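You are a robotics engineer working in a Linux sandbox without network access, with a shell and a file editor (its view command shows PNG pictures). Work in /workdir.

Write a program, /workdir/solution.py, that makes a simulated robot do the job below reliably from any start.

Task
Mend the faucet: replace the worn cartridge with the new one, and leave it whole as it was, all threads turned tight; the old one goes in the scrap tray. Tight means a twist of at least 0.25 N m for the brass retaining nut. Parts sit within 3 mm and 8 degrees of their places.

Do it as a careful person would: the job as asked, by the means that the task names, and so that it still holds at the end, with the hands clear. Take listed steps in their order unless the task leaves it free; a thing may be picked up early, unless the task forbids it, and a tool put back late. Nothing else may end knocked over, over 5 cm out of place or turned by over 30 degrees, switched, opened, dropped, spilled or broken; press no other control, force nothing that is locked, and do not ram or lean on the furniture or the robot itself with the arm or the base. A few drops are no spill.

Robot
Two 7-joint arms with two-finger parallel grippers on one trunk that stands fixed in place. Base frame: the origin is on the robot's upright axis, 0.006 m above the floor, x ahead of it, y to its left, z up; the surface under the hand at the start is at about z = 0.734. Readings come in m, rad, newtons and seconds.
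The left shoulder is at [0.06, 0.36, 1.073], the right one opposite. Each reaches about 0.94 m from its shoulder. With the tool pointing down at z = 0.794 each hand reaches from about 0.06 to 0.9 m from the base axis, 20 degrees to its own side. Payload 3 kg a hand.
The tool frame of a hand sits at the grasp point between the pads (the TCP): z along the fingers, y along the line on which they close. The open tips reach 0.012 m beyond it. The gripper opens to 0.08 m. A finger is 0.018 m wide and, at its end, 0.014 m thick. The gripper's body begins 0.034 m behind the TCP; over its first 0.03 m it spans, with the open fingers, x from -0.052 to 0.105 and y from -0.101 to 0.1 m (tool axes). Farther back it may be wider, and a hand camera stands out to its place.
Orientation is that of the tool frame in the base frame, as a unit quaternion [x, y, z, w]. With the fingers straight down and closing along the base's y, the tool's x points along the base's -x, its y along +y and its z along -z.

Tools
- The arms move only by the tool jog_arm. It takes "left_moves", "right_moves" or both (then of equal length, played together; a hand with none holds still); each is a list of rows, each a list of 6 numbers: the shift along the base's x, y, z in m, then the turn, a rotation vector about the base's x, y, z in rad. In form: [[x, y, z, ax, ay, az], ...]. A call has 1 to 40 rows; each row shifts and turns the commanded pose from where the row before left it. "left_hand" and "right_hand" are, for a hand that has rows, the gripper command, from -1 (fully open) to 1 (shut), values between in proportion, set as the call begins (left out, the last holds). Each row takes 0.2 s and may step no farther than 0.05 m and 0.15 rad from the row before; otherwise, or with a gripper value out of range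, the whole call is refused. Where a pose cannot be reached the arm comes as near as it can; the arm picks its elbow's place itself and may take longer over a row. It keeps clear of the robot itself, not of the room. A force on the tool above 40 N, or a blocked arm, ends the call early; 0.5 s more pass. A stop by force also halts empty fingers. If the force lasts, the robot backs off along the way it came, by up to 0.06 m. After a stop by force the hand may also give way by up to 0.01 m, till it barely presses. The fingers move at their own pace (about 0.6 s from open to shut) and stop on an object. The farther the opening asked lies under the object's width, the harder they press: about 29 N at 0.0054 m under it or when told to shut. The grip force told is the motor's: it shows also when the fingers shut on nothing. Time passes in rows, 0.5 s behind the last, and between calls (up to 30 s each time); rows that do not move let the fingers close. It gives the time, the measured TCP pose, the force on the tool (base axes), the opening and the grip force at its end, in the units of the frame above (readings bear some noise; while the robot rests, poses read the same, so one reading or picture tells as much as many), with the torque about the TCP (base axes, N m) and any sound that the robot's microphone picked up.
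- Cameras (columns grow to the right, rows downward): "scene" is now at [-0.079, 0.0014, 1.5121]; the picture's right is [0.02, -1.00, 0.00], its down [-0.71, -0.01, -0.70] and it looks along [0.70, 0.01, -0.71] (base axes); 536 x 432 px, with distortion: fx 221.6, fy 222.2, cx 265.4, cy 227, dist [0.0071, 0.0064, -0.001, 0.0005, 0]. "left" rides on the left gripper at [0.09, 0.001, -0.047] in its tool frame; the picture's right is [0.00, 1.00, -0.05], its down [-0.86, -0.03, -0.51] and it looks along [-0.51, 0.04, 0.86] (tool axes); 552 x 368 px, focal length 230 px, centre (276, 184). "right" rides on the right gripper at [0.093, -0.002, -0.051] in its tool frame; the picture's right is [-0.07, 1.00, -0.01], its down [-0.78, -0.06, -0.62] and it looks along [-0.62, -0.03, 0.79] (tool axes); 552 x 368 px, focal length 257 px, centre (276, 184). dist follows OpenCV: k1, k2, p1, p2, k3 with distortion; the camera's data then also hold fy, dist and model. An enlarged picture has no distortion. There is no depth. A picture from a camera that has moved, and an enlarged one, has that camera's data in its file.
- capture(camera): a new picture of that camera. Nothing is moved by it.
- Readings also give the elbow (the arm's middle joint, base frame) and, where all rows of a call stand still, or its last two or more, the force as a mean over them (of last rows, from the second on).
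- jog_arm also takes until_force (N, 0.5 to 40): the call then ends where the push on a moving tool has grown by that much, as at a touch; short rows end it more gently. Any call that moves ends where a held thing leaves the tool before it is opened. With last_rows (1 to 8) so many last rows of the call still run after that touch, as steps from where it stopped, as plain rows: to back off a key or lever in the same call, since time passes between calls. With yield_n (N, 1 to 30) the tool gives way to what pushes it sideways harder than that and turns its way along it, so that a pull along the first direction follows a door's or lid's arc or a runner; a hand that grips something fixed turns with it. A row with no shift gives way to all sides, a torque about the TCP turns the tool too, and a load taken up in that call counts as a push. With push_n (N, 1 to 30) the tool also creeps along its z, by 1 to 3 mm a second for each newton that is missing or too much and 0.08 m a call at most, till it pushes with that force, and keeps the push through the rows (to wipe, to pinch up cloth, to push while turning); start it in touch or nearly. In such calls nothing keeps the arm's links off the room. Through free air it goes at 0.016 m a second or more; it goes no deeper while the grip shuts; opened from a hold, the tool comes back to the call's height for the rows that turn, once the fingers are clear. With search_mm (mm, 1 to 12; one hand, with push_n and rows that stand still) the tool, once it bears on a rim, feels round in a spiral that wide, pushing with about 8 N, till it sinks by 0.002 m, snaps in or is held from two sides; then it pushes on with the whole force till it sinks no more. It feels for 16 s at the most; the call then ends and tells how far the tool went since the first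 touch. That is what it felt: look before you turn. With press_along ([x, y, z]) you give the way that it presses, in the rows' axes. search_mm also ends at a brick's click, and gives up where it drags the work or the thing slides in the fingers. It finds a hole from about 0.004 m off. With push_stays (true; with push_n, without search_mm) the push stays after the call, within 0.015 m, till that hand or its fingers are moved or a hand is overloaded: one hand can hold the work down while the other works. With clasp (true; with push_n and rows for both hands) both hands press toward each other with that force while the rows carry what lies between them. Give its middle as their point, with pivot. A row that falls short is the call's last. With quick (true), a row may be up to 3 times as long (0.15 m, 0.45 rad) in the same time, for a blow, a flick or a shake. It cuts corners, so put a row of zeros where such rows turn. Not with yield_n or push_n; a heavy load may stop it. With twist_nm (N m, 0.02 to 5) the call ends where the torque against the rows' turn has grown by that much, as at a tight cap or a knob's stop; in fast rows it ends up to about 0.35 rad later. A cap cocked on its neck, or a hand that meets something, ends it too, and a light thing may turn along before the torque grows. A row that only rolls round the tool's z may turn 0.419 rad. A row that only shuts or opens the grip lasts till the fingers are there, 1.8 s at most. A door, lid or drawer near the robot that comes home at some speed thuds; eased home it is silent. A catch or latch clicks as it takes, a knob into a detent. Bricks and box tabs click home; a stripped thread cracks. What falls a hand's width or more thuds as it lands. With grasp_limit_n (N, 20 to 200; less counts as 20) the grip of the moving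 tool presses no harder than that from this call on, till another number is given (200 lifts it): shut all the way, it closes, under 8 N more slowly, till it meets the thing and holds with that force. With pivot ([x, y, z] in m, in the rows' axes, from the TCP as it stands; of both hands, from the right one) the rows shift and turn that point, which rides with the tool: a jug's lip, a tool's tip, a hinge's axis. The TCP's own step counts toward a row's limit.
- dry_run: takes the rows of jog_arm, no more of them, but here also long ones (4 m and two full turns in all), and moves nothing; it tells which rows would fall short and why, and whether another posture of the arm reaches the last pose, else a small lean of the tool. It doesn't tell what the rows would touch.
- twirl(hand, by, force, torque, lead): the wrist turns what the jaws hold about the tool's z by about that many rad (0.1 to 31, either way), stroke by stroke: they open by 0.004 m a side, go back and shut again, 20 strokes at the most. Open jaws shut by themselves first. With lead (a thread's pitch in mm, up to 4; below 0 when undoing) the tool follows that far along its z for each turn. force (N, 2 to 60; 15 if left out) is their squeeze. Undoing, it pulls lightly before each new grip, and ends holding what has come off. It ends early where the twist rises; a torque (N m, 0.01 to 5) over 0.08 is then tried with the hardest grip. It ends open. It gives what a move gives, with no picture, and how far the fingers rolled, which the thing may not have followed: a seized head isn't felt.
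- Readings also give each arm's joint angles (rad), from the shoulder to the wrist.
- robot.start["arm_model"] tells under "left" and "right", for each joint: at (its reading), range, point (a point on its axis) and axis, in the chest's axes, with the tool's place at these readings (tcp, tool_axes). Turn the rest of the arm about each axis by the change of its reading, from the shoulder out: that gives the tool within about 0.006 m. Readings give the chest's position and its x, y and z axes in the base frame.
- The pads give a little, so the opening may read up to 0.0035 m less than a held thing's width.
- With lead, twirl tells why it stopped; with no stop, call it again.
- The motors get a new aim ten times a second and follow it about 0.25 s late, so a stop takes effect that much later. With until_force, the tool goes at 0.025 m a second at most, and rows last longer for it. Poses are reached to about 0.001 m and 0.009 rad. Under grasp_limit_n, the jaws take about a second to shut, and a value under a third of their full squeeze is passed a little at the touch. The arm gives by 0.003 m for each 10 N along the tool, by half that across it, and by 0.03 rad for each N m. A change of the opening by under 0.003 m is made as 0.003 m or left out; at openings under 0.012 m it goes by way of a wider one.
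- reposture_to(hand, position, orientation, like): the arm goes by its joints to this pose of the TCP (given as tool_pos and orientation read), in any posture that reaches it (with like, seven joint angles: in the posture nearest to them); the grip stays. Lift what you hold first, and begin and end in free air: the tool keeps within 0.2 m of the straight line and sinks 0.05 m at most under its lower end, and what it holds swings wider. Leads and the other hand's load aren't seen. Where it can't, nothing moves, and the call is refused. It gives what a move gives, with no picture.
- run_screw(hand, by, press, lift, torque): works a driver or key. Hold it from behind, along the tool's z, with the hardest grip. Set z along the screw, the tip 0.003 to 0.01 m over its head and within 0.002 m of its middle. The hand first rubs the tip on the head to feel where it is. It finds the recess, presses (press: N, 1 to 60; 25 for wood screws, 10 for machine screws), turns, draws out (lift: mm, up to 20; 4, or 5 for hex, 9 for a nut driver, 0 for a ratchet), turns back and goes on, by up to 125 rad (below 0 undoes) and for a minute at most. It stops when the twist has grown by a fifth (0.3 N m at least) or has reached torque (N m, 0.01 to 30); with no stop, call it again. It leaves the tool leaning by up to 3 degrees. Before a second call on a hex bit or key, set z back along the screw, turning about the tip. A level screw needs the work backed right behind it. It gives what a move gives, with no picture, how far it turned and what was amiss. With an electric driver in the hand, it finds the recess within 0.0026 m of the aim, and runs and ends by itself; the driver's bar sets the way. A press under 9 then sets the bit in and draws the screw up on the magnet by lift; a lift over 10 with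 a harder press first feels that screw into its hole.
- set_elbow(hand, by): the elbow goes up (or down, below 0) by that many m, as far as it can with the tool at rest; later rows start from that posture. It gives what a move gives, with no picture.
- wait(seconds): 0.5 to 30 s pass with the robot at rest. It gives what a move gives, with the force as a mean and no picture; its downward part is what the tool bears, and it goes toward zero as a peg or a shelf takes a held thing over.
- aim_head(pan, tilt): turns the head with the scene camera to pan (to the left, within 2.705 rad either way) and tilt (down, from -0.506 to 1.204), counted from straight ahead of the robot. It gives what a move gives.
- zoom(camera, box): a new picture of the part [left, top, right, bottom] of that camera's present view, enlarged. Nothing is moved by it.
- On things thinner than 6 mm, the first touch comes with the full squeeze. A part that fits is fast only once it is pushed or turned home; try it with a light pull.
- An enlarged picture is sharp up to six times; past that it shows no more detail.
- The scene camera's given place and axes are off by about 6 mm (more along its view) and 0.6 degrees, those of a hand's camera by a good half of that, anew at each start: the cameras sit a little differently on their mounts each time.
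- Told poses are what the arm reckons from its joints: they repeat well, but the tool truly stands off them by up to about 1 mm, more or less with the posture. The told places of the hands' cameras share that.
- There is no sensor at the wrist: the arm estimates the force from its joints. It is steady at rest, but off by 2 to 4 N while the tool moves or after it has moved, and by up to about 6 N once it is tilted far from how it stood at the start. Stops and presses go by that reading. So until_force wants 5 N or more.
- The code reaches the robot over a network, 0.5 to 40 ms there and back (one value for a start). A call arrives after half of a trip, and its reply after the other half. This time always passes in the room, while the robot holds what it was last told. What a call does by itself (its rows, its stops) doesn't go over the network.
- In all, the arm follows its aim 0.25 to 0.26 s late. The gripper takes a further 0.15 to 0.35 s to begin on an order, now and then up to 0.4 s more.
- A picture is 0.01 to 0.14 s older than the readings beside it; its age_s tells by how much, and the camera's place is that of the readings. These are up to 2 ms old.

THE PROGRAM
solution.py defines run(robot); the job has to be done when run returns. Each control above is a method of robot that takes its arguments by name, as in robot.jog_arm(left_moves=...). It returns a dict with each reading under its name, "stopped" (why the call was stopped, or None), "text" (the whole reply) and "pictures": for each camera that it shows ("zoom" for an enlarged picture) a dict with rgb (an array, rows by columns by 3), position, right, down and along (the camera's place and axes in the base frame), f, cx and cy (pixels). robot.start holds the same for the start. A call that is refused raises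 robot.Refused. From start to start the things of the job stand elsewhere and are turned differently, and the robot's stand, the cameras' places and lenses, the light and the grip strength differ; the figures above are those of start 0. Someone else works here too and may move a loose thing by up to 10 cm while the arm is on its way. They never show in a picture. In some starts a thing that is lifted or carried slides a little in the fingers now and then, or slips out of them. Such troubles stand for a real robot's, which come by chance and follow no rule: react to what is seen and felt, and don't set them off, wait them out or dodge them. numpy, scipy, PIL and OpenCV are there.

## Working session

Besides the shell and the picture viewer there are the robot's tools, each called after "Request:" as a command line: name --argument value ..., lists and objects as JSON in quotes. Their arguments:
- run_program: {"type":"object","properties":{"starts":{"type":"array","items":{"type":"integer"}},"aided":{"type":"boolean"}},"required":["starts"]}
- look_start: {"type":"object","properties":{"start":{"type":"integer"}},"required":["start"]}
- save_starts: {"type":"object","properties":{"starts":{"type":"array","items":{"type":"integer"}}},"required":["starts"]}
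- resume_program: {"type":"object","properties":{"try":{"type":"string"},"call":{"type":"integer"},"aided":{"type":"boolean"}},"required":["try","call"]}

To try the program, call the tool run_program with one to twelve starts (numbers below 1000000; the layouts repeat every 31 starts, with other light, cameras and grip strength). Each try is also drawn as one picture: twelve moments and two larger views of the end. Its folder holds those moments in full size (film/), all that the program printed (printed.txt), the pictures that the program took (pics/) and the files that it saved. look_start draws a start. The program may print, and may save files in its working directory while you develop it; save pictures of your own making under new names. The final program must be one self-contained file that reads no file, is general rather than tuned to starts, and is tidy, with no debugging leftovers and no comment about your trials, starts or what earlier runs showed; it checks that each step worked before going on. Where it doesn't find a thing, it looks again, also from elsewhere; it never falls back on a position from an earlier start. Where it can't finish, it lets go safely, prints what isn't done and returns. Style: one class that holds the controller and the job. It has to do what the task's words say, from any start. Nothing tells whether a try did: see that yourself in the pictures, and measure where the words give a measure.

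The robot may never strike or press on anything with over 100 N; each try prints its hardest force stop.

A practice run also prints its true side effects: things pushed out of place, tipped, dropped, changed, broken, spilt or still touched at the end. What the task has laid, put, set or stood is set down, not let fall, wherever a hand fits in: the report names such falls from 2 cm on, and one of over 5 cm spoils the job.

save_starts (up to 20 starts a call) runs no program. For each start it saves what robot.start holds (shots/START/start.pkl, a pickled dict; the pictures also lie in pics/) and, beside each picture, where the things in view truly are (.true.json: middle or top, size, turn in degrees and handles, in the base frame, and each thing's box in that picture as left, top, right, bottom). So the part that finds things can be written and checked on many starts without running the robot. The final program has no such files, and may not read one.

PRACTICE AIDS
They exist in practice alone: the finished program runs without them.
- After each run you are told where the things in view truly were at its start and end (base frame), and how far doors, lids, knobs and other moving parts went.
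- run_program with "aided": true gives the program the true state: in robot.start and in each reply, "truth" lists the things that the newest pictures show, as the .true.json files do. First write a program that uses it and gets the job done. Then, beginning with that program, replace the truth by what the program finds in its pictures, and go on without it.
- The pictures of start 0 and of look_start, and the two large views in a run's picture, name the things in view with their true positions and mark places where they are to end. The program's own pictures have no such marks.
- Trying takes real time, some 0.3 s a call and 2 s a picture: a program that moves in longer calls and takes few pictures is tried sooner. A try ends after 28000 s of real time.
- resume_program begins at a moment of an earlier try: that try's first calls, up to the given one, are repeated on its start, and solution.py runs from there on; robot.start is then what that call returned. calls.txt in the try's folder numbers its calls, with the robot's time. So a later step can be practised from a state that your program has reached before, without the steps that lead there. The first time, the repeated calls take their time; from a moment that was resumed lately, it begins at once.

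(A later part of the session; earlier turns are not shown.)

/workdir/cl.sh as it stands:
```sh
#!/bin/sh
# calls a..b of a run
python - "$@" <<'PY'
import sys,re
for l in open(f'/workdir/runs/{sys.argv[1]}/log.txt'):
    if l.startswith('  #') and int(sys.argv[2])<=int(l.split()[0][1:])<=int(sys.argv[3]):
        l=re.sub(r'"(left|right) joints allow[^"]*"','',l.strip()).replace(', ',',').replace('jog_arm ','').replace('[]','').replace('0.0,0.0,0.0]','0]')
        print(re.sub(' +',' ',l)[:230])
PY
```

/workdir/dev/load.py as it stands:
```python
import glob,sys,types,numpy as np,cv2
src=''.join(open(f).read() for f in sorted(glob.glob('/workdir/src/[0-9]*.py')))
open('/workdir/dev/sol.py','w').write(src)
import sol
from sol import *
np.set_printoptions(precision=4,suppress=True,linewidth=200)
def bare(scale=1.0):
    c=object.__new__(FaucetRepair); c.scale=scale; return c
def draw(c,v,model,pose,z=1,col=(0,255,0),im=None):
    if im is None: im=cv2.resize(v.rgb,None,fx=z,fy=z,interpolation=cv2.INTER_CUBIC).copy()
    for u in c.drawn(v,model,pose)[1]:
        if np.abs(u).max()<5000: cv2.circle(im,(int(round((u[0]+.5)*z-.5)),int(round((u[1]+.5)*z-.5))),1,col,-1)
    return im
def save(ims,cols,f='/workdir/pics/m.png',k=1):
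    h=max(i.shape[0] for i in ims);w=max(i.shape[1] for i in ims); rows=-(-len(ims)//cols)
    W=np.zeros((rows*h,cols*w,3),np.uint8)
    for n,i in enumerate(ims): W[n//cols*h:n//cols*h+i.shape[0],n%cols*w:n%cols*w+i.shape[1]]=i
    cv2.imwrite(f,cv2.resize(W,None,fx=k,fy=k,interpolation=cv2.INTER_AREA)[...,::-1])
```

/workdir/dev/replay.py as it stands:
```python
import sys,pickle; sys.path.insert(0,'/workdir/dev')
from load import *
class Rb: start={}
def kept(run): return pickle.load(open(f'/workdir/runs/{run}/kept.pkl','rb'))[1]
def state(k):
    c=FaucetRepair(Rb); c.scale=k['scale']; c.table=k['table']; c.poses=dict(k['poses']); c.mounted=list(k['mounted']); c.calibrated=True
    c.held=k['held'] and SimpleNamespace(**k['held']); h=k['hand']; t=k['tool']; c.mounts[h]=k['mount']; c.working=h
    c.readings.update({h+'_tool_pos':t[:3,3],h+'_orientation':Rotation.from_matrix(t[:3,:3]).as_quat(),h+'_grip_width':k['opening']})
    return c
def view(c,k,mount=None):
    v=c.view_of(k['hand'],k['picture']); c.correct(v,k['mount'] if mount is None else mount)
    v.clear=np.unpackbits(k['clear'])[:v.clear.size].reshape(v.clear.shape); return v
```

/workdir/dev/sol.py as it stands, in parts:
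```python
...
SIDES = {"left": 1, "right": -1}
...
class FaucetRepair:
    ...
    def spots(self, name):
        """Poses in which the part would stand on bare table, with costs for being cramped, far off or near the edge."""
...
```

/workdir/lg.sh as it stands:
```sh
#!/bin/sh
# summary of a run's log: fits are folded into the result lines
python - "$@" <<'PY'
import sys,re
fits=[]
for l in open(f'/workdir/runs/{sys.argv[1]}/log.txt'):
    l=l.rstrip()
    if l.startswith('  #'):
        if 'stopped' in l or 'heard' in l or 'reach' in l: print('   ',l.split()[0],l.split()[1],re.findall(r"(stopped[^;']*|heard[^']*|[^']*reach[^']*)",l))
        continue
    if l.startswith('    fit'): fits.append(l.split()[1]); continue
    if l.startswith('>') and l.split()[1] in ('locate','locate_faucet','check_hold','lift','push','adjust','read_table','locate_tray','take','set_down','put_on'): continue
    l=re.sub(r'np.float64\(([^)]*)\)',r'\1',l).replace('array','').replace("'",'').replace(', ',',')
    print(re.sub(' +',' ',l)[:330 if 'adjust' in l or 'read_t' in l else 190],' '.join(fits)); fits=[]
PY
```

Request:
run_program --starts '[1,2,3,5,7,9,10,11]' --aided true

```text
start 1: the program ran to its end; ended at 785 s after 505 calls; force stops 0; side effects: none; picture: runs/025_start1/film.png
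truly, at the start (base frame, m): kitchen faucet middle [0.681, -0.136, 0.798], turned 69.0 degrees; new cartridge middle [0.797, 0.096, 0.782], turned -90.0 degrees; dome cover middle [0.673, -0.112, 0.854], turned 69.0 degrees; faucet lever middle [0.68, -0.144, 0.892], turned 69.0 degrees; scrap tray top [0.683, -0.355, 0.746], turned 86.0 degrees; faucet leaflet middle [0.461, -0.099, 0.875], turned 73.0 degrees; white parts tray middle [0.806, 0.113, 0.751], turned 88.0 degrees
truly, at the end (base frame, m): kitchen faucet middle [0.679, -0.135, 0.798], turned 70.0 degrees; new cartridge middle [0.67, -0.112, 0.861], turned -105.0 degrees; dome cover middle [0.67, -0.111, 0.854], turned 90.0 degrees; faucet lever middle [0.678, -0.144, 0.892], turned 70.0 degrees; worn cartridge middle [0.681, -0.355, 0.782], turned 71.0 degrees; scrap tray top [0.683, -0.355, 0.746], turned 86.0 degrees

start 2: the program ran to its end; ended at 683 s after 450 calls; force stops 0; side effects: none; picture: runs/025_start2/film.png
truly, at the start (base frame, m): kitchen faucet middle [0.696, -0.032, 0.807], turned -96.0 degrees; new cartridge middle [0.577, -0.27, 0.79], turned 48.0 degrees; dome cover middle [0.711, -0.055, 0.867], turned -96.0 degrees; faucet lever middle [0.694, -0.023, 0.908], turned -96.0 degrees; scrap tray top [0.749, 0.193, 0.752], turned -97.0 degrees; white parts tray middle [0.58, -0.252, 0.757], turned -128.0 degrees; red bumper box middle [0.395, -0.339, 0.761], turned -92.0 degrees
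truly, at the end (base frame, m): kitchen faucet middle [0.696, -0.032, 0.807], turned -96.0 degrees; new cartridge middle [0.711, -0.055, 0.874], turned 48.0 degrees; brass retaining nut middle [0.711, -0.055, 0.865], turned 111.0 degrees; dome cover middle [0.711, -0.055, 0.867], turned -98.0 degrees; faucet lever middle [0.695, -0.023, 0.908], turned -97.0 degrees; worn cartridge middle [0.749, 0.194, 0.79], turned -67.0 degrees; scrap tray top [0.749, 0.193, 0.752], turned -97.0 degrees; red bumper box middle [0.395, -0.339, 0.761], turned -92.0 degrees

start 3: the program ran to its end; ended at 683 s after 455 calls; force stops 0; side effects: none; picture: runs/025_start3/film.png
truly, at the start (base frame, m): kitchen faucet middle [0.701, -0.02, 0.791], turned -125.0 degrees; new cartridge middle [0.601, -0.248, 0.777], turned -49.0 degrees; dome cover middle [0.703, -0.045, 0.846], turned -125.0 degrees; faucet lever middle [0.703, -0.012, 0.882], turned -125.0 degrees; scrap tray top [0.615, 0.222, 0.742], turned -107.0 degrees; scrap tray middle [0.615, 0.222, 0.756], turned -107.0 degrees; white parts tray middle [0.578, -0.235, 0.747], turned -107.0 degrees; red bumper box middle [0.429, -0.361, 0.751], turned -81.0 degrees
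truly, at the end (base frame, m): kitchen faucet middle [0.701, -0.02, 0.791], turned -125.0 degrees; new cartridge middle [0.703, -0.045, 0.852], turned -49.0 degrees; dome cover middle [0.703, -0.045, 0.846], turned -125.0 degrees; faucet lever middle [0.703, -0.013, 0.882], turned -125.0 degrees; worn cartridge middle [0.602, 0.181, 0.777], turned -96.0 degrees; scrap tray top [0.615, 0.222, 0.742], turned -107.0 degrees; red bumper box middle [0.429, -0.361, 0.751], turned -81.0 degrees

start 5: the program ran to its end; ended at 733 s after 509 calls; force stops 0; side effects: none; picture: runs/025_start5/film.png
truly, at the start (base frame, m): kitchen faucet middle [0.754, 0.106, 0.8], turned 119.0 degrees; new cartridge middle [0.726, 0.337, 0.784], turned 129.0 degrees; dome cover middle [0.73, 0.116, 0.856], turned 119.0 degrees; faucet lever middle [0.76, 0.101, 0.893], turned 119.0 degrees; scrap tray top [0.804, -0.113, 0.749], turned 84.0 degrees; faucet leaflet middle [0.479, 0.108, 0.877], turned 85.0 degrees; white parts tray middle [0.75, 0.351, 0.753], turned 123.0 degrees
truly, at the end (base frame, m): kitchen faucet middle [0.754, 0.106, 0.8], turned 119.0 degrees; new cartridge middle [0.73, 0.115, 0.862], turned 138.0 degrees; dome cover middle [0.73, 0.115, 0.856], turned 124.0 degrees; faucet lever middle [0.76, 0.101, 0.893], turned 121.0 degrees; worn cartridge middle [0.804, -0.114, 0.785], turned 150.0 degrees; scrap tray top [0.804, -0.113, 0.749], turned 84.0 degrees

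start 7: the program ran to its end; ended at 670 s after 430 calls; force stops 0; side effects: none; picture: runs/025_start7/film.png
truly, at the start (base frame, m): kitchen faucet middle [0.775, 0.021, 0.804], turned 95.0 degrees; new cartridge middle [0.839, 0.237, 0.788], turned 115.0 degrees; dome cover middle [0.757, 0.04, 0.86], turned 95.0 degrees; faucet lever middle [0.778, 0.013, 0.898], turned 95.0 degrees; scrap tray top [0.842, -0.259, 0.752], turned 102.0 degrees; faucet leaflet middle [0.516, 0.015, 0.881], turned 96.0 degrees; white parts tray middle [0.826, 0.26, 0.757], turned 74.0 degrees
truly, at the end (base frame, m): kitchen faucet middle [0.774, 0.021, 0.804], turned 95.0 degrees; new cartridge middle [0.756, 0.04, 0.867], turned 122.0 degrees; dome cover middle [0.756, 0.04, 0.86], turned 105.0 degrees; faucet lever middle [0.778, 0.014, 0.898], turned 96.0 degrees; worn cartridge middle [0.841, -0.26, 0.788], turned 93.0 degrees; scrap tray top [0.842, -0.259, 0.752], turned 102.0 degrees

start 9: the program ran to its end; ended at 762 s after 525 calls; force stops 0; side effects: none; picture: runs/025_start9/film.png
truly, at the start (base frame, m): kitchen faucet middle [0.639, 0.018, 0.799], turned -147.0 degrees; new cartridge middle [0.629, -0.228, 0.783], turned 151.0 degrees; dome cover middle [0.631, -0.008, 0.859], turned -147.0 degrees; faucet lever middle [0.645, 0.025, 0.899], turned -147.0 degrees; scrap tray top [0.709, 0.233, 0.745], turned -114.0 degrees; white parts tray middle [0.615, -0.226, 0.75], turned -68.0 degrees; scrap tray middle [0.709, 0.233, 0.76], turned -114.0 degrees; red bumper box middle [0.433, -0.368, 0.753], turned -82.0 degrees
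truly, at the end (base frame, m): kitchen faucet middle [0.639, 0.018, 0.799], turned -147.0 degrees; new cartridge middle [0.631, -0.008, 0.866], turned 159.0 degrees; brass retaining nut middle [0.63, -0.008, 0.856], turned 160.0 degrees; dome cover middle [0.63, -0.008, 0.859], turned -169.0 degrees; faucet lever middle [0.644, 0.024, 0.899], turned -146.0 degrees; worn cartridge middle [0.71, 0.232, 0.783], turned -147.0 degrees; scrap tray top [0.709, 0.233, 0.745], turned -114.0 degrees; red bumper box middle [0.433, -0.368, 0.753], turned -82.0 degrees

start 10: the program ran to its end; ended at 684 s after 466 calls; force stops 0; side effects: none; picture: runs/025_start10/film.png
truly, at the start (base frame, m): kitchen faucet middle [0.79, 0.05, 0.798], turned 81.0 degrees; new cartridge middle [0.84, 0.319, 0.782], turned 164.0 degrees; dome cover middle [0.777, 0.073, 0.858], turned 81.0 degrees; faucet lever middle [0.792, 0.041, 0.898], turned 81.0 degrees; scrap tray top [0.894, -0.242, 0.744], turned 125.0 degrees; faucet leaflet middle [0.523, 0.021, 0.872], turned 88.0 degrees; white parts tray middle [0.827, 0.303, 0.748], turned 80.0 degrees
truly, at the end (base frame, m): kitchen faucet middle [0.79, 0.05, 0.798], turned 81.0 degrees; new cartridge middle [0.777, 0.073, 0.865], turned 160.0 degrees; dome cover middle [0.777, 0.073, 0.858], turned 76.0 degrees; faucet lever middle [0.792, 0.041, 0.898], turned 83.0 degrees; worn cartridge middle [0.891, -0.244, 0.782], turned 52.0 degrees; scrap tray top [0.894, -0.242, 0.744], turned 125.0 degrees

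start 11: the program ran to its end; ended at 686 s after 472 calls; force stops 0; side effects: none; picture: runs/025_start11/film.png
truly, at the start (base frame, m): kitchen faucet middle [0.797, 0.142, 0.792], turned 95.0 degrees; new cartridge middle [0.753, 0.393, 0.775], turned 26.0 degrees; dome cover middle [0.778, 0.161, 0.85], turned 95.0 degrees; faucet lever middle [0.8, 0.134, 0.889], turned 95.0 degrees; worn cartridge middle [0.778, 0.161, 0.857], turned 95.0 degrees; scrap tray top [0.847, -0.089, 0.739], turned 113.0 degrees; faucet leaflet middle [0.535, 0.121, 0.867], turned 96.0 degrees; scrap tray middle [0.847, -0.089, 0.752], turned 113.0 degrees
truly, at the end (base frame, m): kitchen faucet middle [0.796, 0.142, 0.792], turned 95.0 degrees; new cartridge middle [0.778, 0.161, 0.857], turned 6.0 degrees; dome cover middle [0.778, 0.161, 0.85], turned 106.0 degrees; faucet lever middle [0.8, 0.134, 0.889], turned 95.0 degrees; worn cartridge middle [0.81, -0.07, 0.776], turned 94.0 degrees; scrap tray top [0.847, -0.089, 0.739], turned 113.0 degrees
```

```bash
cd /workdir
cp -r src /workdir/dev/src_025; for s in 1 2 3 5 7 9 10 11; do echo == $s; grep -v '^$' runs/025_start$s/printed.txt | head; ./lg.sh 025_start$s | grep -E "stopped|heard|press_home|search" | cut -c1-170; done
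```

```text
== 1
Trouble: the nut slipped out of the fingers.
Trouble: the worn cartridge is not where it should be.
Trouble: the nut does not go onto the faucet.
The faucet is mended.
    #60 116.7 ['heard: pop']
    #87 147.9 ['heard: pop']
    #159 291.4 ['stopped in row 9 (right hand): the held thing left the tool']
> search [nut] 294.8 
< search (nut,[675.1,-112.4,845.0] ypr [17.5,14.0,0.0],([0.677,-0.111,0.86],-24.0,16,[0.837,0.884])) cpu 4.9 0.24 0.5
    #324 494.5 ['stopped in row 3 (right hand): it sank and bears again, or is held from two sides']
    #395 661.3 ['stopped in row 20 (right hand): the torque grew by the amount asked']
    #455 725.3 ['heard: snap']
    #491 768.3 ['stopped in row 3 (left hand): it sank and bears again, or is held from two sides']
    #497 772.6 ['heard: snap']
== 2
The faucet is mended.
    #56 114.4 ['heard: pop']
    #81 147.0 ['heard: pop']
    #294 466.9 ['stopped in row 33 (right hand): the torque grew by the amount asked']
    #333 564.6 ['stopped in row 22 (right hand): the torque grew by the amount asked']
    #395 624.5 ['heard: snap']
    #442 670.7 ['heard: snap']
== 3
The faucet is mended.
    #59 110.7 ['heard: pop']
    #89 143.8 ['heard: pop']
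    #284 409.1 ['stopped in row 3 (right hand): it sank and bears again, or is held from two sides']
    #313 474.9 ['stopped in row 5 (right hand): the torque grew by the amount asked']
    #351 572.5 ['stopped in row 15 (right hand): the torque grew by the amount asked']
    #399 626.8 ['stopped in row 3 (right hand): it sank and bears again, or is held from two sides']
    #404 630.4 ['heard: snap']
    #447 671.0 ['heard: snap']
== 5
Trouble: the new cartridge does not sit in its place.
The faucet is mended.
    #57 108.1 ['heard: pop']
    #85 142.2 ['heard: pop']
    #222 361.6 ['stopped in row 3 (left hand): it sank and bears again, or is held from two sides']
    #393 616.3 ['stopped in row 4 (left hand): the torque grew by the amount asked']
    #455 675.5 ['heard: snap']
    #501 721.6 ['heard: snap']
== 7
The faucet is mended.
    #54 107.8 ['heard: pop']
    #77 138.1 ['heard: pop']
    #281 427.3 ['stopped in row 3 (left hand): it sank and bears again, or is held from two sides']
    #327 552.2 ['stopped in row 32 (left hand): the torque grew by the amount asked']
    #371 607.0 ['stopped in row 3 (left hand): it sank and bears again, or is held from two sides']
    #377 611.4 ['heard: snap']
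    #422 657.8 ['heard: snap']
== 9
Trouble: the nut slipped out of the fingers.
The faucet is mended.
    #57 113.2 ['heard: pop']
    #80 142.5 ['heard: pop']
    #146 274.9 ['stopped in row 4 (right hand): the held thing left the tool']
> search [nut] 276.8 
< search (nut,[630.0,-7.7,843.9] ypr [-151.2,0.0,0.0],([0.631,-0.008,0.861],-20.0,0,[0.845,0.878])) cpu 4.9 0.23 0.54
    #291 452.8 ['stopped in row 3 (right hand): it sank and bears again, or is held from two sides']
    #306 477.9 ['stopped in row 20 (right hand): the torque grew by the amount asked']
    #333 524.6 ['stopped in row 5 (right hand): the torque grew by the amount asked']
    #349 538.1 ['stopped in row 7 (right hand): the torque grew by the amount asked']
    #385 611.5 ['stopped in row 14 (right hand): the torque grew by the amount asked']
    #410 648.8 ['stopped in row 33 (right hand): the torque grew by the amount asked']
    #471 704.2 ['heard: snap']
    #517 749.9 ['heard: snap']
== 10
The faucet is mended.
    #54 108.0 ['heard: pop']
    #85 143.7 ['heard: pop']
    #294 441.5 ['stopped in row 3 (left hand): it sank and bears again, or is held from two sides']
    #338 562.2 ['stopped in row 6 (left hand): the torque grew by the amount asked']
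    #354 574.1 ['stopped in row 4 (left hand): the torque grew by the amount asked']
    #412 629.3 ['heard: snap']
    #458 672.7 ['heard: snap']
== 11
The faucet is mended.
    #54 105.0 ['heard: pop']
    #81 137.6 ['heard: pop']
    #346 568.0 ['stopped in row 22 (left hand): the torque grew by the amount asked']
    #411 626.5 ['heard: snap']
    #464 675.7 ['heard: snap']
```

```bash
cd /workdir && ./lg.sh 025_start1 | sed -n '/take_off \[nut/,/tighten/p' | cut -c1-200
```

```text
> take_off [nut] 165.4 
> unscrew [] 165.4 
< locate (nut,[674.7,-112.8,834.3] ypr [23.4,0.0,0.0],over seat,-2.9,1.9,([0.673,-0.111,0.852],69.0,0,[0.836,0.867])) cpu 0.6 0.42 0.45
< push (True,([-0.78,-0.26,-7.2 ]),([-4.5,-3.6,15.6]),[],None,None) cpu 0.0 
    #159 291.4 ['stopped in row 9 (right hand): the held thing left the tool']
!! Trouble: the nut slipped out of the fingers. 
> recover [] 291.4 
> take_off [nut] 294.8 
> search [nut] 294.8 
< search (nut,[675.1,-112.4,845.0] ypr [17.5,14.0,0.0],([0.677,-0.111,0.86],-24.0,16,[0.837,0.884])) cpu 4.9 0.24 0.5
< locate (nut,[674.4,-111.7,845.3] ypr [23.6,14.7,3.4],over seat,8.1,1.2,([0.677,-0.111,0.86],-24.0,16,[0.837,0.884])) cpu 0.6 0.21 0.51
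< lift (nut,[0.0,-0.1,-29.2] ypr [29.8,0.2,-0.0],0.0442,0.0443) cpu 0.0 
> set_aside [] 325.3 
< check_hold (nut,[0.0,-0.8,-29.3] ypr [29.8,0.2,-0.0]) cpu 0.2 0.76 0.79
< push (True,([-1.16,-0.7 ,-2.4 ]),([-0.9,-1. , 6.7]),[],-94.7,-1.8) cpu 0.0 
> scrap [worn cartridge] 346.6 
< locate_faucet ([674.7,-111.7,743.7] ypr [-76.4,0.0,0.0],([0.681,-0.136,0.798],69.0,0,[0.742,0.853])) cpu 0.5 0.33 0.38 0.53 0.45
!! Trouble: the worn cartridge is not where it should be. 
> recover [] 354.4 
> scrap [worn cartridge] 358.1 
< locate (worn cartridge,[675.3,-111.8,825.7] ypr [-0.0,0.0,0.0],over seat,0.2,0.6,([0.674,-0.111,0.861],69.0,1,[0.825,0.897])) cpu 0.4 0.38 0.41
< lift (worn cartridge,[-0.0,-0.6,-63.5] ypr [-60.3,-0.5,0.0],0.009,0.0096) cpu 0.0 
< locate_tray ([681.4,-355.3,763.2] ypr [85.2,0.0,0.0],([0.0669,0.0512,0.019 ]),([0.683,-0.355,0.759],86.0,0,[0.742,0.776])) cpu 0.1 
< check_hold (worn cartridge,[-1.3,-0.9,-63.1] ypr [-60.3,-0.5,-0.1]) cpu 0.2 0.51 0.57
< push (True,([-0.9, 1.4,-3.1]),([-1.9,-2. , 7.6]),[],-78.0,3.3) cpu 0.0 
< locate (worn cartridge,[682.0,-355.7,745.4] ypr [-0.0,0.0,0.0],over seat,-80.1,244.1,([0.681,-0.355,0.782],71.0,0,[0.746,0.818])) cpu 0.4 0.46 0.49
< locate_tray ([682.2,-355.4,763.2] ypr [85.6,0.0,0.0],([0.0669,0.0511,0.019 ]),([0.683,-0.355,0.759],86.0,0,[0.743,0.776])) cpu 0.1 
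> install [new cartridge] 400.9 
< locate (new cartridge,[796.7,95.9,748.0] ypr [0.0,0.0,0.0],over seat,-77.5,240.8,([0.797,0.096,0.782],-90.0,0,[0.746,0.818])) cpu 0.4 0.69 0.7
< lift (new cartridge,[-0.8,0.1,-64.3] ypr [60.0,-0.1,0.2],0.009,0.0096) cpu 0.0 
< locate_faucet ([672.2,-110.6,745.5] ypr [-75.9,0.0,0.0],([0.681,-0.136,0.798],69.0,0,[0.742,0.853])) cpu 0.4 0.65 0.64
< check_hold (new cartridge,[-0.8,0.5,-64.7] ypr [60.0,-0.1,0.2]) cpu 0.2 0.76 0.76
< push (True,([-0.82, 0.36,-2.3 ]),([ 1.8,-0.8, 5.6]),[],18.4,101.3) cpu 0.0 
< push (True,([ -3.58, 1.4 ,-18.8 ]),([ 0.9, 2.8,29.8]),[],-1.1,81.8) cpu 0.0 
< locate (new cartridge,[673.0,-110.2,827.8] ypr [0.0,0.0,0.0],over seat,0.6,1.0,([0.673,-0.112,0.861],-106.0,0,[0.825,0.897])) cpu 0.4 0.48 0.48
> install [nut] 455.4 
< locate (nut,[817.0,-225.8,742.7] ypr [28.7,0.0,0.0],over seat,-95.8,185.0,([0.817,-0.224,0.758],164.0,0,[0.742,0.774])) cpu 0.5 0.44 0.47
< lift (nut,[0.2,-0.1,-29.2] ypr [-150.2,-0.1,0.5],0.0442,0.0443) cpu 0.0 
< locate_faucet ([674.0,-112.4,743.1] ypr [-76.8,0.0,0.0],([0.681,-0.136,0.798],69.0,0,[0.742,0.853])) cpu 0.6 0.59 0.62
< check_hold (nut,[0.2,-1.2,-28.6] ypr [-150.2,-0.1,0.5]) cpu 0.2 0.65 0.65
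< push (True,([-0.4, 0.3,-2.3]),([-0.9,-0.5, 7.1]),[],15.8,107.6) cpu 0.0 
    #324 494.5 ['stopped in row 3 (right hand): it sank and bears again, or is held from two sides']
< push (True,([ 0. , 0. ,-2.4]),([-1.5,-2.4, 7.8]),[],9.8,101.6) cpu 0.0 
!! Trouble: the nut does not go onto the faucet. 
> recover [] 495.2 
> install [nut] 497.8 
< locate_faucet ([672.0,-112.8,743.3] ypr [-75.2,0.0,0.0],([0.68,-0.136,0.798],70.0,0,[0.742,0.853])) cpu 0.6 0.6 0.65
< check_hold (nut,[0.2,-0.8,-34.1] ypr [-150.2,-0.1,0.5]) cpu 0.2 0.67 0.7
< push (True,([-0.28,-1.2 ,-3.4 ]),([-1.7,-1. , 8.1]),[],4.9,96.9) cpu 0.0 
< locate (nut,[671.3,-112.2,839.8] ypr [15.4,0.0,0.0],over seat,3.6,0.9,([0.67,-0.112,0.856],91.0,0,[0.841,0.872])) cpu 0.6 0.49 0.49
> tighten [] 518.2 
```

View /workdir/runs/025_start1/film.png

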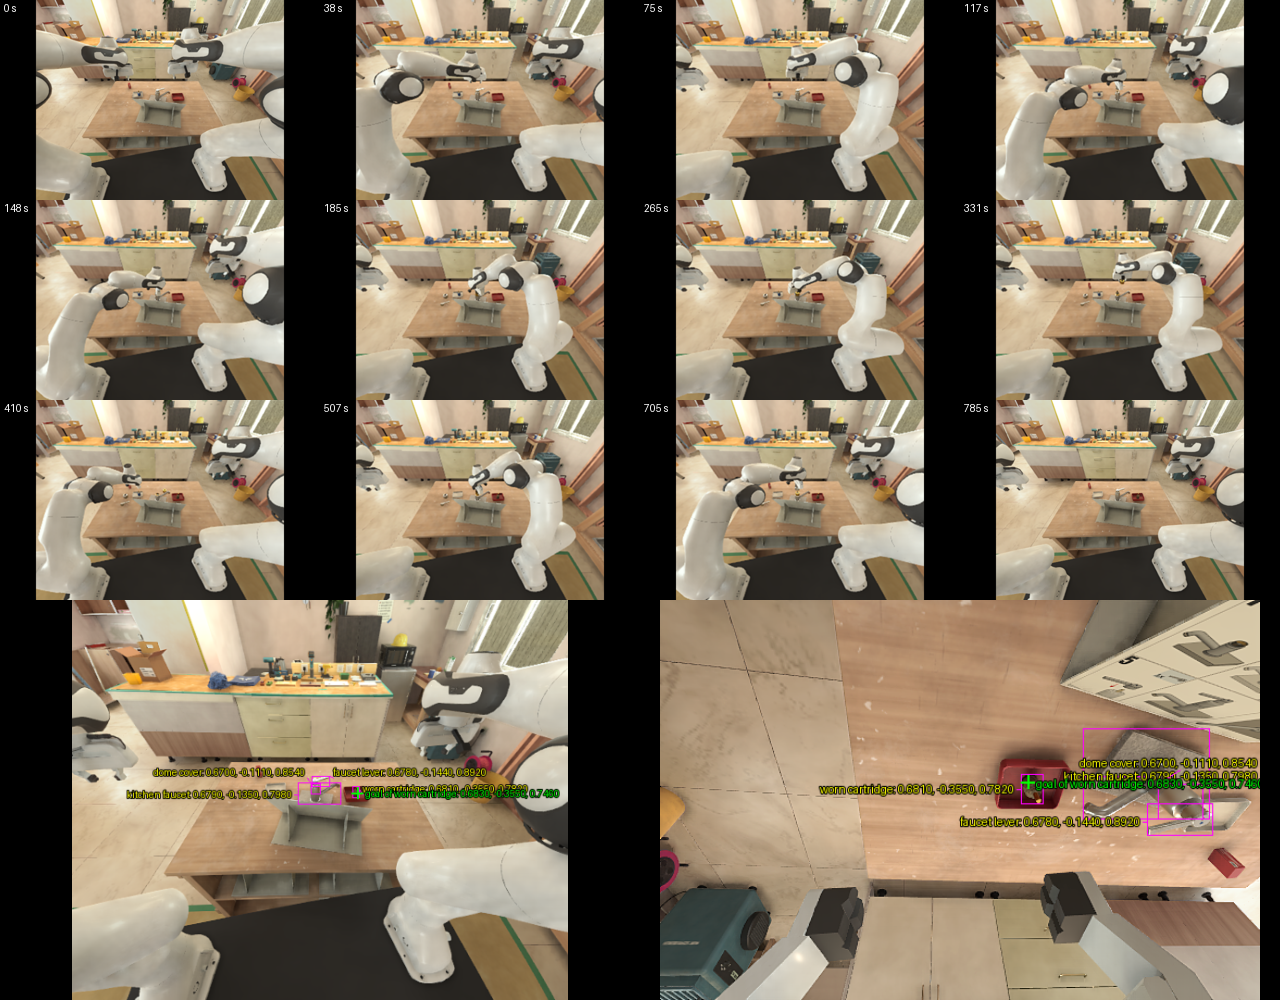

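```bash
cd /workdir && for s in 1 2 3 5 7 9 10 11; do echo == $s; ./lg.sh 025_start$s | grep -E "^< adjust" | tail -1 | cut -c1-420; ./lg.sh 025_start$s | grep -E "^< locate_faucet" | cut -c17-160; done
```

```text
== 1
< adjust ({left: [0.31,0.22,0.31,0.33,0.13,0.4,0.44,0.46],right: [0.91,0.43,0.88,0.8,0.76,0.23,0.08,0.36]},{left: [2.4,1.3,-4.3,5.4,5.6,3.6],right: [-2.4,0.3,5.1,3.8,-2.9,-7.4]},0.9233617604497583,[673.1,-111.8,744.2] ypr [-75.6,0.0,0.0]) cpu 0.1 0.64 0.58 0.63 0.61 0.62 0.6 0.64 0.62 0.5 0.59 0.61 0.57 0.52 0.55 0.61 0.57
([674.7,-111.7,743.7] ypr [-76.4,0.0,0.0],([0.681,-0.136,0.798],69.0,0,[0.742,0.853])) cpu 0.5 0.33 0.38 0.53 0.45
([672.2,-110.6,745.5] ypr [-75.9,0.0,0.0],([0.681,-0.136,0.798],69.0,0,[0.742,0.853])) cpu 0.4 0.65 0.64
([674.0,-112.4,743.1] ypr [-76.8,0.0,0.0],([0.681,-0.136,0.798],69.0,0,[0.742,0.853])) cpu 0.6 0.59 0.62
([672.0,-112.8,743.3] ypr [-75.2,0.0,0.0],([0.68,-0.136,0.798],70.0,0,[0.742,0.853])) cpu 0.6 0.6 0.65
([670.1,-110.3,745.3] ypr [-75.3,0.0,0.0],([0.679,-0.135,0.798],70.0,0,[0.742,0.853])) cpu 0.8 0.56 0.68
([669.6,-111.4,744.9] ypr [-75.3,0.0,0.0],([0.679,-0.135,0.798],70.0,0,[0.742,0.853])) cpu 0.9 0.54 0.6
== 2
< adjust ({left: [0.23,0.17,0.3,0.09,0.27,0.23,0.69,0.13],right: [0.17,0.17,0.17,0.15,0.06,0.15,0.17,0.11]},{left: [1.3,5.7,-3.8,-3.0,-4.3,-2.0],right: [-1.0,-2.9,-4.3,6.2,-7.0,2.0]},0.9949675764926021,[710.9,-54.8,748.4] ypr [118.8,0.0,0.0]) cpu 0.1 0.61 0.62 0.61 0.58 0.59 0.62 0.64 0.64 0.6 0.57 0.54 0.6 0.57 0.56 0.57 0.52
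([710.6,-55.1,749.2] ypr [119.0,0.0,0.0],([0.696,-0.032,0.807],-96.0,0,[0.748,0.866])) cpu 0.4 0.63 0.69
([711.0,-55.1,750.1] ypr [119.0,0.0,0.0],([0.696,-0.032,0.807],-96.0,0,[0.748,0.866])) cpu 0.5 0.6 0.62
([711.3,-55.5,749.1] ypr [118.9,0.0,0.0],([0.696,-0.032,0.807],-96.0,0,[0.748,0.866])) cpu 0.8 0.56 0.63
([710.9,-55.8,749.6] ypr [118.9,0.0,0.0],([0.696,-0.032,0.807],-96.0,0,[0.748,0.866])) cpu 1.0 0.55 0.57
== 3
< adjust ({left: [0.33,0.22,0.4,0.18,0.05,0.23,0.09,0.16],right: [0.16,0.2,0.37,0.11,0.28,0.12,0.08,0.19]},{left: [2.8,1.9,-6.5,0.9,1.4,6.4],right: [0.6,-2.1,-3.1,-3.5,1.5,3.1]},0.8920006187264967,[703.0,-44.9,739.4] ypr [89.5,0.0,0.0]) cpu 0.1 0.56 0.56 0.61 0.53 0.57 0.57 0.61 0.58 0.63 0.61 0.63 0.62 0.6 0.6 0.64 0.59
([703.2,-44.8,739.0] ypr [90.5,0.0,0.0],([0.701,-0.02,0.791],-125.0,0,[0.738,0.845])) cpu 0.4 0.62 0.69
([703.4,-44.3,739.1] ypr [90.3,0.0,0.0],([0.701,-0.02,0.791],-125.0,0,[0.738,0.845])) cpu 0.5 0.6 0.67
([703.4,-44.8,739.3] ypr [90.4,0.0,0.0],([0.701,-0.02,0.791],-125.0,0,[0.738,0.845])) cpu 0.8 0.57 0.67
([703.0,-44.9,739.1] ypr [90.3,0.0,0.0],([0.701,-0.02,0.791],-125.0,0,[0.738,0.845])) cpu 1.1 0.55 0.61
== 5
< adjust ({left: [0.41,0.23,0.38,0.09,0.12,0.18,0.08,0.31],right: [0.32,0.23,0.35,0.24,0.14,0.21,0.14,0.25]},{left: [4.3,0.5,0.6,-4.2,-4.2,-2.5],right: [-5.7,-2.5,3.4,-9.7,3.0,-4.6]},0.9207222012732601,[730.2,115.2,745.2] ypr [-24.3,0.0,0.0]) cpu 0.1 0.56 0.62 0.62 0.59 0.61 0.62 0.59 0.57 0.57 0.58 0.58 0.56 0.57 0.61 0.6 0.53
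([730.5,115.1,743.2] ypr [-25.7,0.0,0.0],([0.754,0.106,0.8],119.0,0,[0.745,0.855])) cpu 0.4 0.65 0.68
([729.9,115.2,745.2] ypr [-25.8,0.0,0.0],([0.754,0.106,0.8],119.0,0,[0.745,0.855])) cpu 0.4 0.65 0.65
([730.5,115.0,744.9] ypr [-25.6,0.0,0.0],([0.754,0.106,0.8],119.0,0,[0.745,0.855])) cpu 0.5 0.61 0.66
([730.5,115.2,744.8] ypr [-25.8,0.0,0.0],([0.754,0.106,0.8],119.0,0,[0.745,0.855])) cpu 0.9 0.58 0.63
([730.4,115.0,744.4] ypr [-25.3,0.0,0.0],([0.754,0.106,0.8],119.0,0,[0.745,0.855])) cpu 0.9 0.55 0.53
== 7
< adjust ({left: [0.31,0.58,0.37,0.6,0.59,0.45,0.21,0.37],right: [0.32,0.21,0.34,0.6,0.39,0.38,0.39,0.3]},{left: [-0.3,-0.0,-5.0,10.9,4.0,2.4],right: [-2.5,2.8,2.1,-0.2,-1.0,12.1]},0.9292896033163144,[757.1,39.3,748.8] ypr [-50.5,0.0,0.0]) cpu 0.1 0.61 0.65 0.63 0.64 0.61 0.63 0.61 0.61 0.66 0.61 0.66 0.65 0.66 0.63 0.66 0.6
([755.9,39.3,750.9] ypr [-50.7,0.0,0.0],([0.774,0.021,0.804],95.0,0,[0.749,0.859])) cpu 0.4 0.65 0.64
([756.6,39.3,749.5] ypr [-50.6,0.0,0.0],([0.774,0.021,0.804],94.0,0,[0.748,0.859])) cpu 0.6 0.59 0.58
([755.9,39.8,750.1] ypr [-50.7,0.0,0.0],([0.774,0.021,0.804],95.0,0,[0.748,0.859])) cpu 0.8 0.58 0.63
([756.0,39.9,749.8] ypr [-50.6,0.0,0.0],([0.774,0.021,0.804],95.0,0,[0.748,0.859])) cpu 0.9 0.57 0.63
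== 9
< adjust ({left: [0.13,0.27,0.12,0.11,0.05,0.13,0.12,0.17],right: [0.23,0.14,0.09,0.14,0.31,0.15,0.23,0.28]},{left: [0.6,0.9,6.4,-0.8,-1.2,-0.6],right: [-0.2,-1.8,2.0,4.8,-1.9,3.7]},0.9739367190873607,[630.8,-7.9,741.0] ypr [67.2,0.0,0.0]) cpu 0.1 0.52 0.57 0.64 0.59 0.57 0.51 0.66 0.67 0.57 0.58 0.64 0.56 0.59 0.61 0.6 0.53
([629.6,-8.6,740.7] ypr [67.7,0.0,0.0],([0.638,0.017,0.799],-147.0,0,[0.741,0.857])) cpu 0.4 0.63 0.68
([629.9,-8.4,740.5] ypr [67.8,0.0,0.0],([0.638,0.017,0.799],-147.0,0,[0.741,0.857])) cpu 0.5 0.59 0.62
([630.4,-8.3,740.3] ypr [67.8,0.0,0.0],([0.638,0.018,0.799],-147.0,0,[0.741,0.857])) cpu 0.8 0.54 0.6
([630.3,-8.3,740.5] ypr [67.7,0.0,0.0],([0.639,0.018,0.799],-147.0,0,[0.741,0.857])) cpu 1.0 0.54 0.51
== 10
< adjust ({left: [0.18,0.07,0.1,0.02,0.15,0.09,0.12,0.32],right: [0.09,0.2,0.17,0.09,0.07,0.12,0.18,0.16]},{left: [0.5,3.2,2.1,4.2,9.2,3.6],right: [2.1,-3.3,0.7,-3.3,5.1,2.0]},0.9797390006994438,[776.6,73.3,739.9] ypr [-61.2,0.0,0.0]) cpu 0.1 0.67 0.64 0.58 0.61 0.63 0.66 0.61 0.58 0.67 0.62 0.64 0.59 0.66 0.63 0.63 0.57
([776.6,73.6,740.5] ypr [-63.9,0.0,0.0],([0.79,0.05,0.798],81.0,0,[0.74,0.857])) cpu 0.4 0.64 0.7
([777.4,73.3,740.2] ypr [-63.7,0.0,0.0],([0.79,0.05,0.798],81.0,0,[0.74,0.857])) cpu 0.5 0.6 0.67
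([777.0,73.4,739.7] ypr [-63.8,0.0,0.0],([0.79,0.05,0.798],81.0,0,[0.74,0.857])) cpu 0.8 0.57 0.7
([776.9,73.3,739.8] ypr [-63.7,0.0,0.0],([0.79,0.05,0.798],81.0,0,[0.74,0.857])) cpu 0.9 0.55 0.6
== 11
< adjust ({left: [0.21,0.13,0.5,0.17,0.14,0.18,0.21,0.26],right: [0.18,0.16,0.42,0.59,0.24,0.47,0.18,0.15]},{left: [1.5,0.6,-8.2,3.5,-1.5,-2.8],right: [1.6,-0.7,7.6,-2.2,0.4,-2.8]},0.9583817531826095,[778.2,160.8,735.3] ypr [-49.6,0.0,0.0]) cpu 0.1 0.62 0.62 0.62 0.55 0.59 0.61 0.61 0.62 0.59 0.53 0.57 0.58 0.59 0.57 0.61 0.51
([778.2,161.3,735.2] ypr [-50.2,0.0,0.0],([0.797,0.142,0.792],95.0,0,[0.735,0.849])) cpu 0.4 0.63 0.69
([778.8,161.8,735.5] ypr [-50.0,0.0,0.0],([0.797,0.142,0.792],95.0,0,[0.735,0.849])) cpu 0.6 0.59 0.63
([778.0,161.3,735.7] ypr [-49.9,0.0,0.0],([0.796,0.142,0.792],95.0,0,[0.735,0.849])) cpu 0.8 0.55 0.62
([778.1,161.4,735.0] ypr [-50.1,0.0,0.0],([0.796,0.142,0.792],95.0,0,[0.735,0.849])) cpu 1.0 0.53 0.56
```

```bash
cd /workdir && cat > dev/t7.py <<'E'
from replay import *
for s in (1,2,3,5,7,9,10,11):
    K=kept(f'025_start{s}')
    print(s,K[5]['picture'].keys() if s==1 else '')
    for h in SIDES:
        ages=[k['picture'].get('age_s') for k in K if k['hand']==h]
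        off=[np.linalg.inv(k['tool'])[:3]@np.r_[k['picture']['position'],1] for k in K if k['hand']==h]
        off=np.array(off); d=np.linalg.norm(off-np.median(off,0),axis=1)*1e3
        print('  ',h,ages[:10],np.round(d[:14],1))
E
cd dev && python t7.py; cd ..; ./cl.sh 025_start1 9 50 | cut -c1-150
```

```text
1 dict_keys(['position', 'right', 'down', 'along', 'f', 'cx', 'cy', 'age_s', 'rgb'])
   left [0.098, 0.104, 0.088, 0.093, 0.082, 0.078, 0.084, 0.079, 0.095, 0.091] [0.3 0.3 0.4 0.4 0.2 0.1 0.3 0.4 0.2 0.1 0.3 0.2 0.3 0.2]
   right [0.075, 0.094, 0.1, 0.072, 0.102, 0.074, 0.086, 0.092, 0.098, 0.07] [0.2 0.1 0.2 0.2 0.2 0.3 0.2 0.2 0.2 0.2 0.2 0.1 0.2 0.2]
2 
   left [0.035, 0.032, 0.047, 0.044, 0.026, 0.041, 0.038, 0.045, 0.051, 0.049] [0.3 0.4 0.1 0.2 0.3 0.4 0.5 0.5 0.5 0.9 0.5 0.3 0.5 0.1]
   right [0.049, 0.056, 0.03, 0.028, 0.036, 0.025, 0.032, 0.053, 0.025, 0.034] [0.5 0.4 0.4 0.3 0.2 0.1 0.3 0.3 0.2 0.4 0.2 0.3 0.2 0.2]
3 
   left [0.023, 0.033, 0.032, 0.033, 0.038, 0.017, 0.021, 0.035, 0.02, 0.025] [0.4 0.4 0.3 0.4 0.3 0.3 0.3 0.3 0.2 0.2]
   right [0.035, 0.029, 0.024, 0.036, 0.041, 0.034, 0.024, 0.018, 0.03, 0.025] [0.3 0.4 0.2 0.3 0.2 0.3 0.5 0.2 0.5 0.2 0.1 0.3 0.3 0.1]
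5 
   left [0.042, 0.051, 0.045, 0.032, 0.039, 0.026, 0.035, 0.027, 0.037, 0.045] [0.2 0.2 0.2 0.2 0.2 0.1 0.3 0.4 0.1 0.3 0.4 0.1 0.2 0.4]
   right [0.026, 0.024, 0.046, 0.056, 0.024, 0.034, 0.043, 0.041, 0.033, 0.051] [0.4 0.3 0.4 0.2 0.2 0.2 0.3 0.3 0.2 0.3 0.1 0.2 0.2 0.3]
7 
   left [0.109, 0.101, 0.105, 0.083, 0.11, 0.101, 0.104, 0.09, 0.101, 0.104] [0.5 0.5 0.4 0.3 0.  0.2 0.2 0.4 0.3 0.3 0.2 0.2 0.4 0.1]
   right [0.098, 0.083, 0.107, 0.086, 0.095, 0.097, 0.083, 0.095, 0.09, 0.092] [0.1 0.2 0.5 0.3 0.3 0.4 0.3 0.2 0.1 0.3 0.3 0.2 0.3 0.2]
9 
   left [0.025, 0.024, 0.038, 0.021, 0.045, 0.037, 0.026, 0.051, 0.05, 0.041] [0.3 0.2 0.5 0.4 0.4 0.4 0.3 0.4 0.3 0.5 0.4 0.3 0.6 0.5]
   right [0.028, 0.02, 0.017, 0.044, 0.042, 0.035, 0.026, 0.041, 0.034, 0.015] [0.4 0.5 0.5 0.4 0.2 0.6 0.2 0.3 0.5 0.3 0.3 0.4 0.6 0.2]
10 
   left [0.042, 0.032, 0.02, 0.039, 0.032, 0.019, 0.035, 0.042, 0.028, 0.021] [0.2 0.5 0.3 0.2 0.2 0.2 0.2 0.1 0.3 0.4 0.2 0.1 0.3 0.4]
   right [0.046, 0.029, 0.04, 0.024, 0.034, 0.036, 0.02, 0.044, 0.046, 0.016] [0.1 0.3 0.2 0.3 0.2 0.3 0.1 0.3 0.1 0.4 0.2 0.2 0.2 0.2]
11 
   left [0.047, 0.039, 0.026, 0.022, 0.044, 0.039, 0.041, 0.05, 0.045, 0.021] [0.3 0.2 0.3 0.4 0.4 0.2 0.1 0.2 0.1 0.5 0.2 0.3 0.2 0.2]
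   right [0.032, 0.047, 0.035, 0.031, 0.046, 0.041, 0.033, 0.018, 0.033, 0.022] [0.3 0.3 0.3 0.3 0.3 0.4 0.3 0.4 0.3 0.2 0.1 0.3 0.2 0.2]
#9 12.3 r (7,[-99.6,249.1,0.3,0.1,-0.1,-0.1]) -> [0.5206,-0.0805,1.1895] F [0.2,-4.3,0.0] M [0.42,0.1,-0.09] w 0.08 0.0 q7 0.51 
#10 capture {'camera': 'right'}
#11 31.2 r (12,[-70.6,-439.5,-29.4,0.2,-11.1,-0.0]) -> [0.4496,-0.5197,1.1602] F [-1.2,-1.4,1.4] M [0.14,-0.04,0.02] w 0.08 0.0 q7 -0.26 
#12 35.1 l (17,[192.6,-609.2,-98.4,-0.3,-12.4,-82.2]) -> [0.6433,-0.0894,1.0619] F [0.2,-1.3,-0.6] M [-0.01,-0.12,0.0] w 0.08 0.0 q7 -0.75 
#13 zoom {'camera': 'left','box': [167,70,360,199]}
#14 38.5 l (14,[5.6,-4.0,-39.4,15.7,-12.1,-112.6]) -> [0.6489,-0.0921,1.0225] F [-0.2,-0.6,-0.3] M [-0.04,-0.33,0.03] w 0.08 0.1 q7 -2.625 
#15 zoom {'camera': 'left','box': [153,76,376,224]}
#16 39.7 l (2,[22.0,-18.2,-67.6,6.2,8.0,-0.3]) -> [0.6708,-0.1115,0.9548] F [-0.1,0.5,-0.4] M [-0.1,-0.13,-0.01] w 0.08 0.0 q7 -2.653 
#17 zoom {'camera': 'left','box': [111,90,413,292]}
#18 42.6 l (12,[-76.1,-23.4,25.8,6.3,-20.1,79.1]) -> [0.5951,-0.1333,0.98] F [1.9,-0.8,-0.6] M [-0.01,-0.01,-0.04] w 0.08 0.1 q7 -1.07 
#19 zoom {'camera': 'left','box': [195,52,459,228]}
#20 44.5 l (7,[67.6,-6.3,-16.6,-25.0,0.3,32.1]) -> [0.6627,-0.1406,0.964] F [0.5,0.0,0.1] M [-0.14,0.1,-0.14] w 0.08 0.0 q7 -0.702 
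#21 zoom {'camera': 'left','box': [92,19,426,241]}
#22 46.5 l (7,[64.5,82.8,-3.8,-15.2,18.0,30.3]) -> [0.7273,-0.0581,0.9601] F [-0.2,-1.8,1.3] M [0.08,-0.44,-0.16] w 0.08 0.0 q7 -0.49 
#23 zoom {'camera': 'left','box': [44,57,337,252]}
#24 49.6 l (13,[-56.4,-52.2,-5.2,22.0,11.5,80.3]) -> [0.6717,-0.1097,0.9546] F [1.3,-0.5,-1.0] M [-0.13,0.05,-0.29] w 0.08 0.0 q7 1.154 
#25 zoom {'camera': 'left','box': [111,89,415,291]}
#26 50.7 l (3,[-24.1,17.4,77.7,-6.2,-8.0,-0.3]) -> [0.6473,-0.0929,1.0314] F [-1.3,-1.8,0.9] M [0.11,-0.33,0.03] w 0.08 0.1 q7 1.141 
#27 zoom {'camera': 'left','box': [157,76,371,219]}
#28 55.4 l (17,[-197.3,612.9,128.7,8.4,6.0,-31.8]) -> [0.4506,0.5205,1.1619] F [1.0,-0.6,0.1] M [0.04,-0.21,-0.24] w 0.08 0.1 q7 -0.063 
#29 56.8 set_elbow l {'hand': 'left','by': 0.022279169323152326} -> [0.4507,0.5202,1.1618] F [0.4,-2.2,-0.7] M [0.09,0.08,-0.26] w 0.08 0.1 q7 -0.241
#30 59.7 r (12,[221.5,409.4,-95.4,-0.5,-0.2,67.2]) -> [0.672,-0.11,1.0667] F [-0.8,-1.7,1.9] M [0.2,-0.12,-0.07] w 0.08 0.0 q7 -0.789 
#31 zoom {'camera': 'right','box': [161,37,361,170]}
#32 63.0 r (14,[-1.1,-0.3,-41.8,0.3,-0.4,-114.8]) -> [0.6706,-0.1103,1.024] F [0.0,-2.9,1.7] M [0.25,-0.04,0.15] w 0.08 0.2 q7 1.147 
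#33 zoom {'camera': 'right','box': [145,43,376,197]}
#34 64.0 r (2,[0.3,-0.0,-69.1,0.2,0.2,0.2]) -> [0.6704,-0.1106,0.9555] F [1.0,-1.4,2.9] M [0.23,0.1,-0.09] w 0.08 0.0 q7 1.127 
#35 zoom {'camera': 'right','box': [109,60,416,265]}
#36 67.0 r (12,[58.2,-64.5,20.2,20.4,-4.4,79.0]) -> [0.7297,-0.1758,0.9755] F [-0.5,-1.6,-0.2] M [0.26,-0.01,-0.07] w 0.08 0.2 q7 -0.503 
#37 zoom {'camera': 'right','box': [192,17,464,198]}
#38 69.1 r (7,[-43.3,102.4,-15.6,-13.7,-11.3,33.9]) -> [0.6861,-0.0731,0.9599] F [-0.5,-1.2,3.2] M [0.16,0.0,-0.04] w 0.08 0.2 q7 -0.716 
#39 zoom {'camera': 'right','box': [80,0,433,235]}
#40 71.0 r (7,[-80.0,1.2,1.6,-18.0,-1.6,34.1]) -> [0.6062,-0.0718,0.9612] F [1.4,-2.7,2.2] M [0.4,0.17,-0.05] w 0.08 0.0 q7 -0.986 
#41 zoom {'camera': 'right','box': [32,24,337,227]}
#42 73.9 r (12,[64.7,-38.5,-6.3,11.4,17.4,79.0]) -> [0.6715,-0.11,0.9561] F [-1.7,-1.4,1.2] M [-0.02,-0.16,-0.05] w 0.08 0.1 q7 -2.681 
#43 zoom {'camera': 'right','box': [109,60,415,264]}
#44 74.9 r (2,[-0.6,-0.3,78.8,0.0,-0.1,-0.1]) -> [0.6703,-0.1105,1.0346] F [-0.4,-1.9,1.0] M [0.25,0.08,-0.08] w 0.08 0.1 q7 -2.698 
#45 zoom {'camera': 'right','box': [149,41,371,189]}
#46 96.9 r (22,[-220.3,-409.5,129.6,0.0,0.0,-181.8]) -> [0.4507,-0.5196,1.1641] F [-0.7,-0.7,2.3] M [0.08,0.08,0.03] w 0.08 0.0 q7 -0.396 
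#47 102.2 l (19,[168.0,-698.6,-179.6,-0.3,0.1,-84.0]) -> [0.6175,-0.1781,0.9807] F [0.7,-1.6,-1.5] M [0.02,-0.18,-0.08] w 0.08 0.0 q7 -0.648 
#48 zoom {'camera': 'left','box': [207,37,530,253]}
#49 103.3 l (3,[105.3,34.6,19.1,-12.4,-15.9,0.1]) -> [0.7224,-0.1439,1.001] F [-0.3,-1.1,0.9] M [0.08,-0.16,-0.13] w 0.08 0.1 q7 -0.756 
#50 zoom {'camera': 'left','box': [0,48,320,262]}
```

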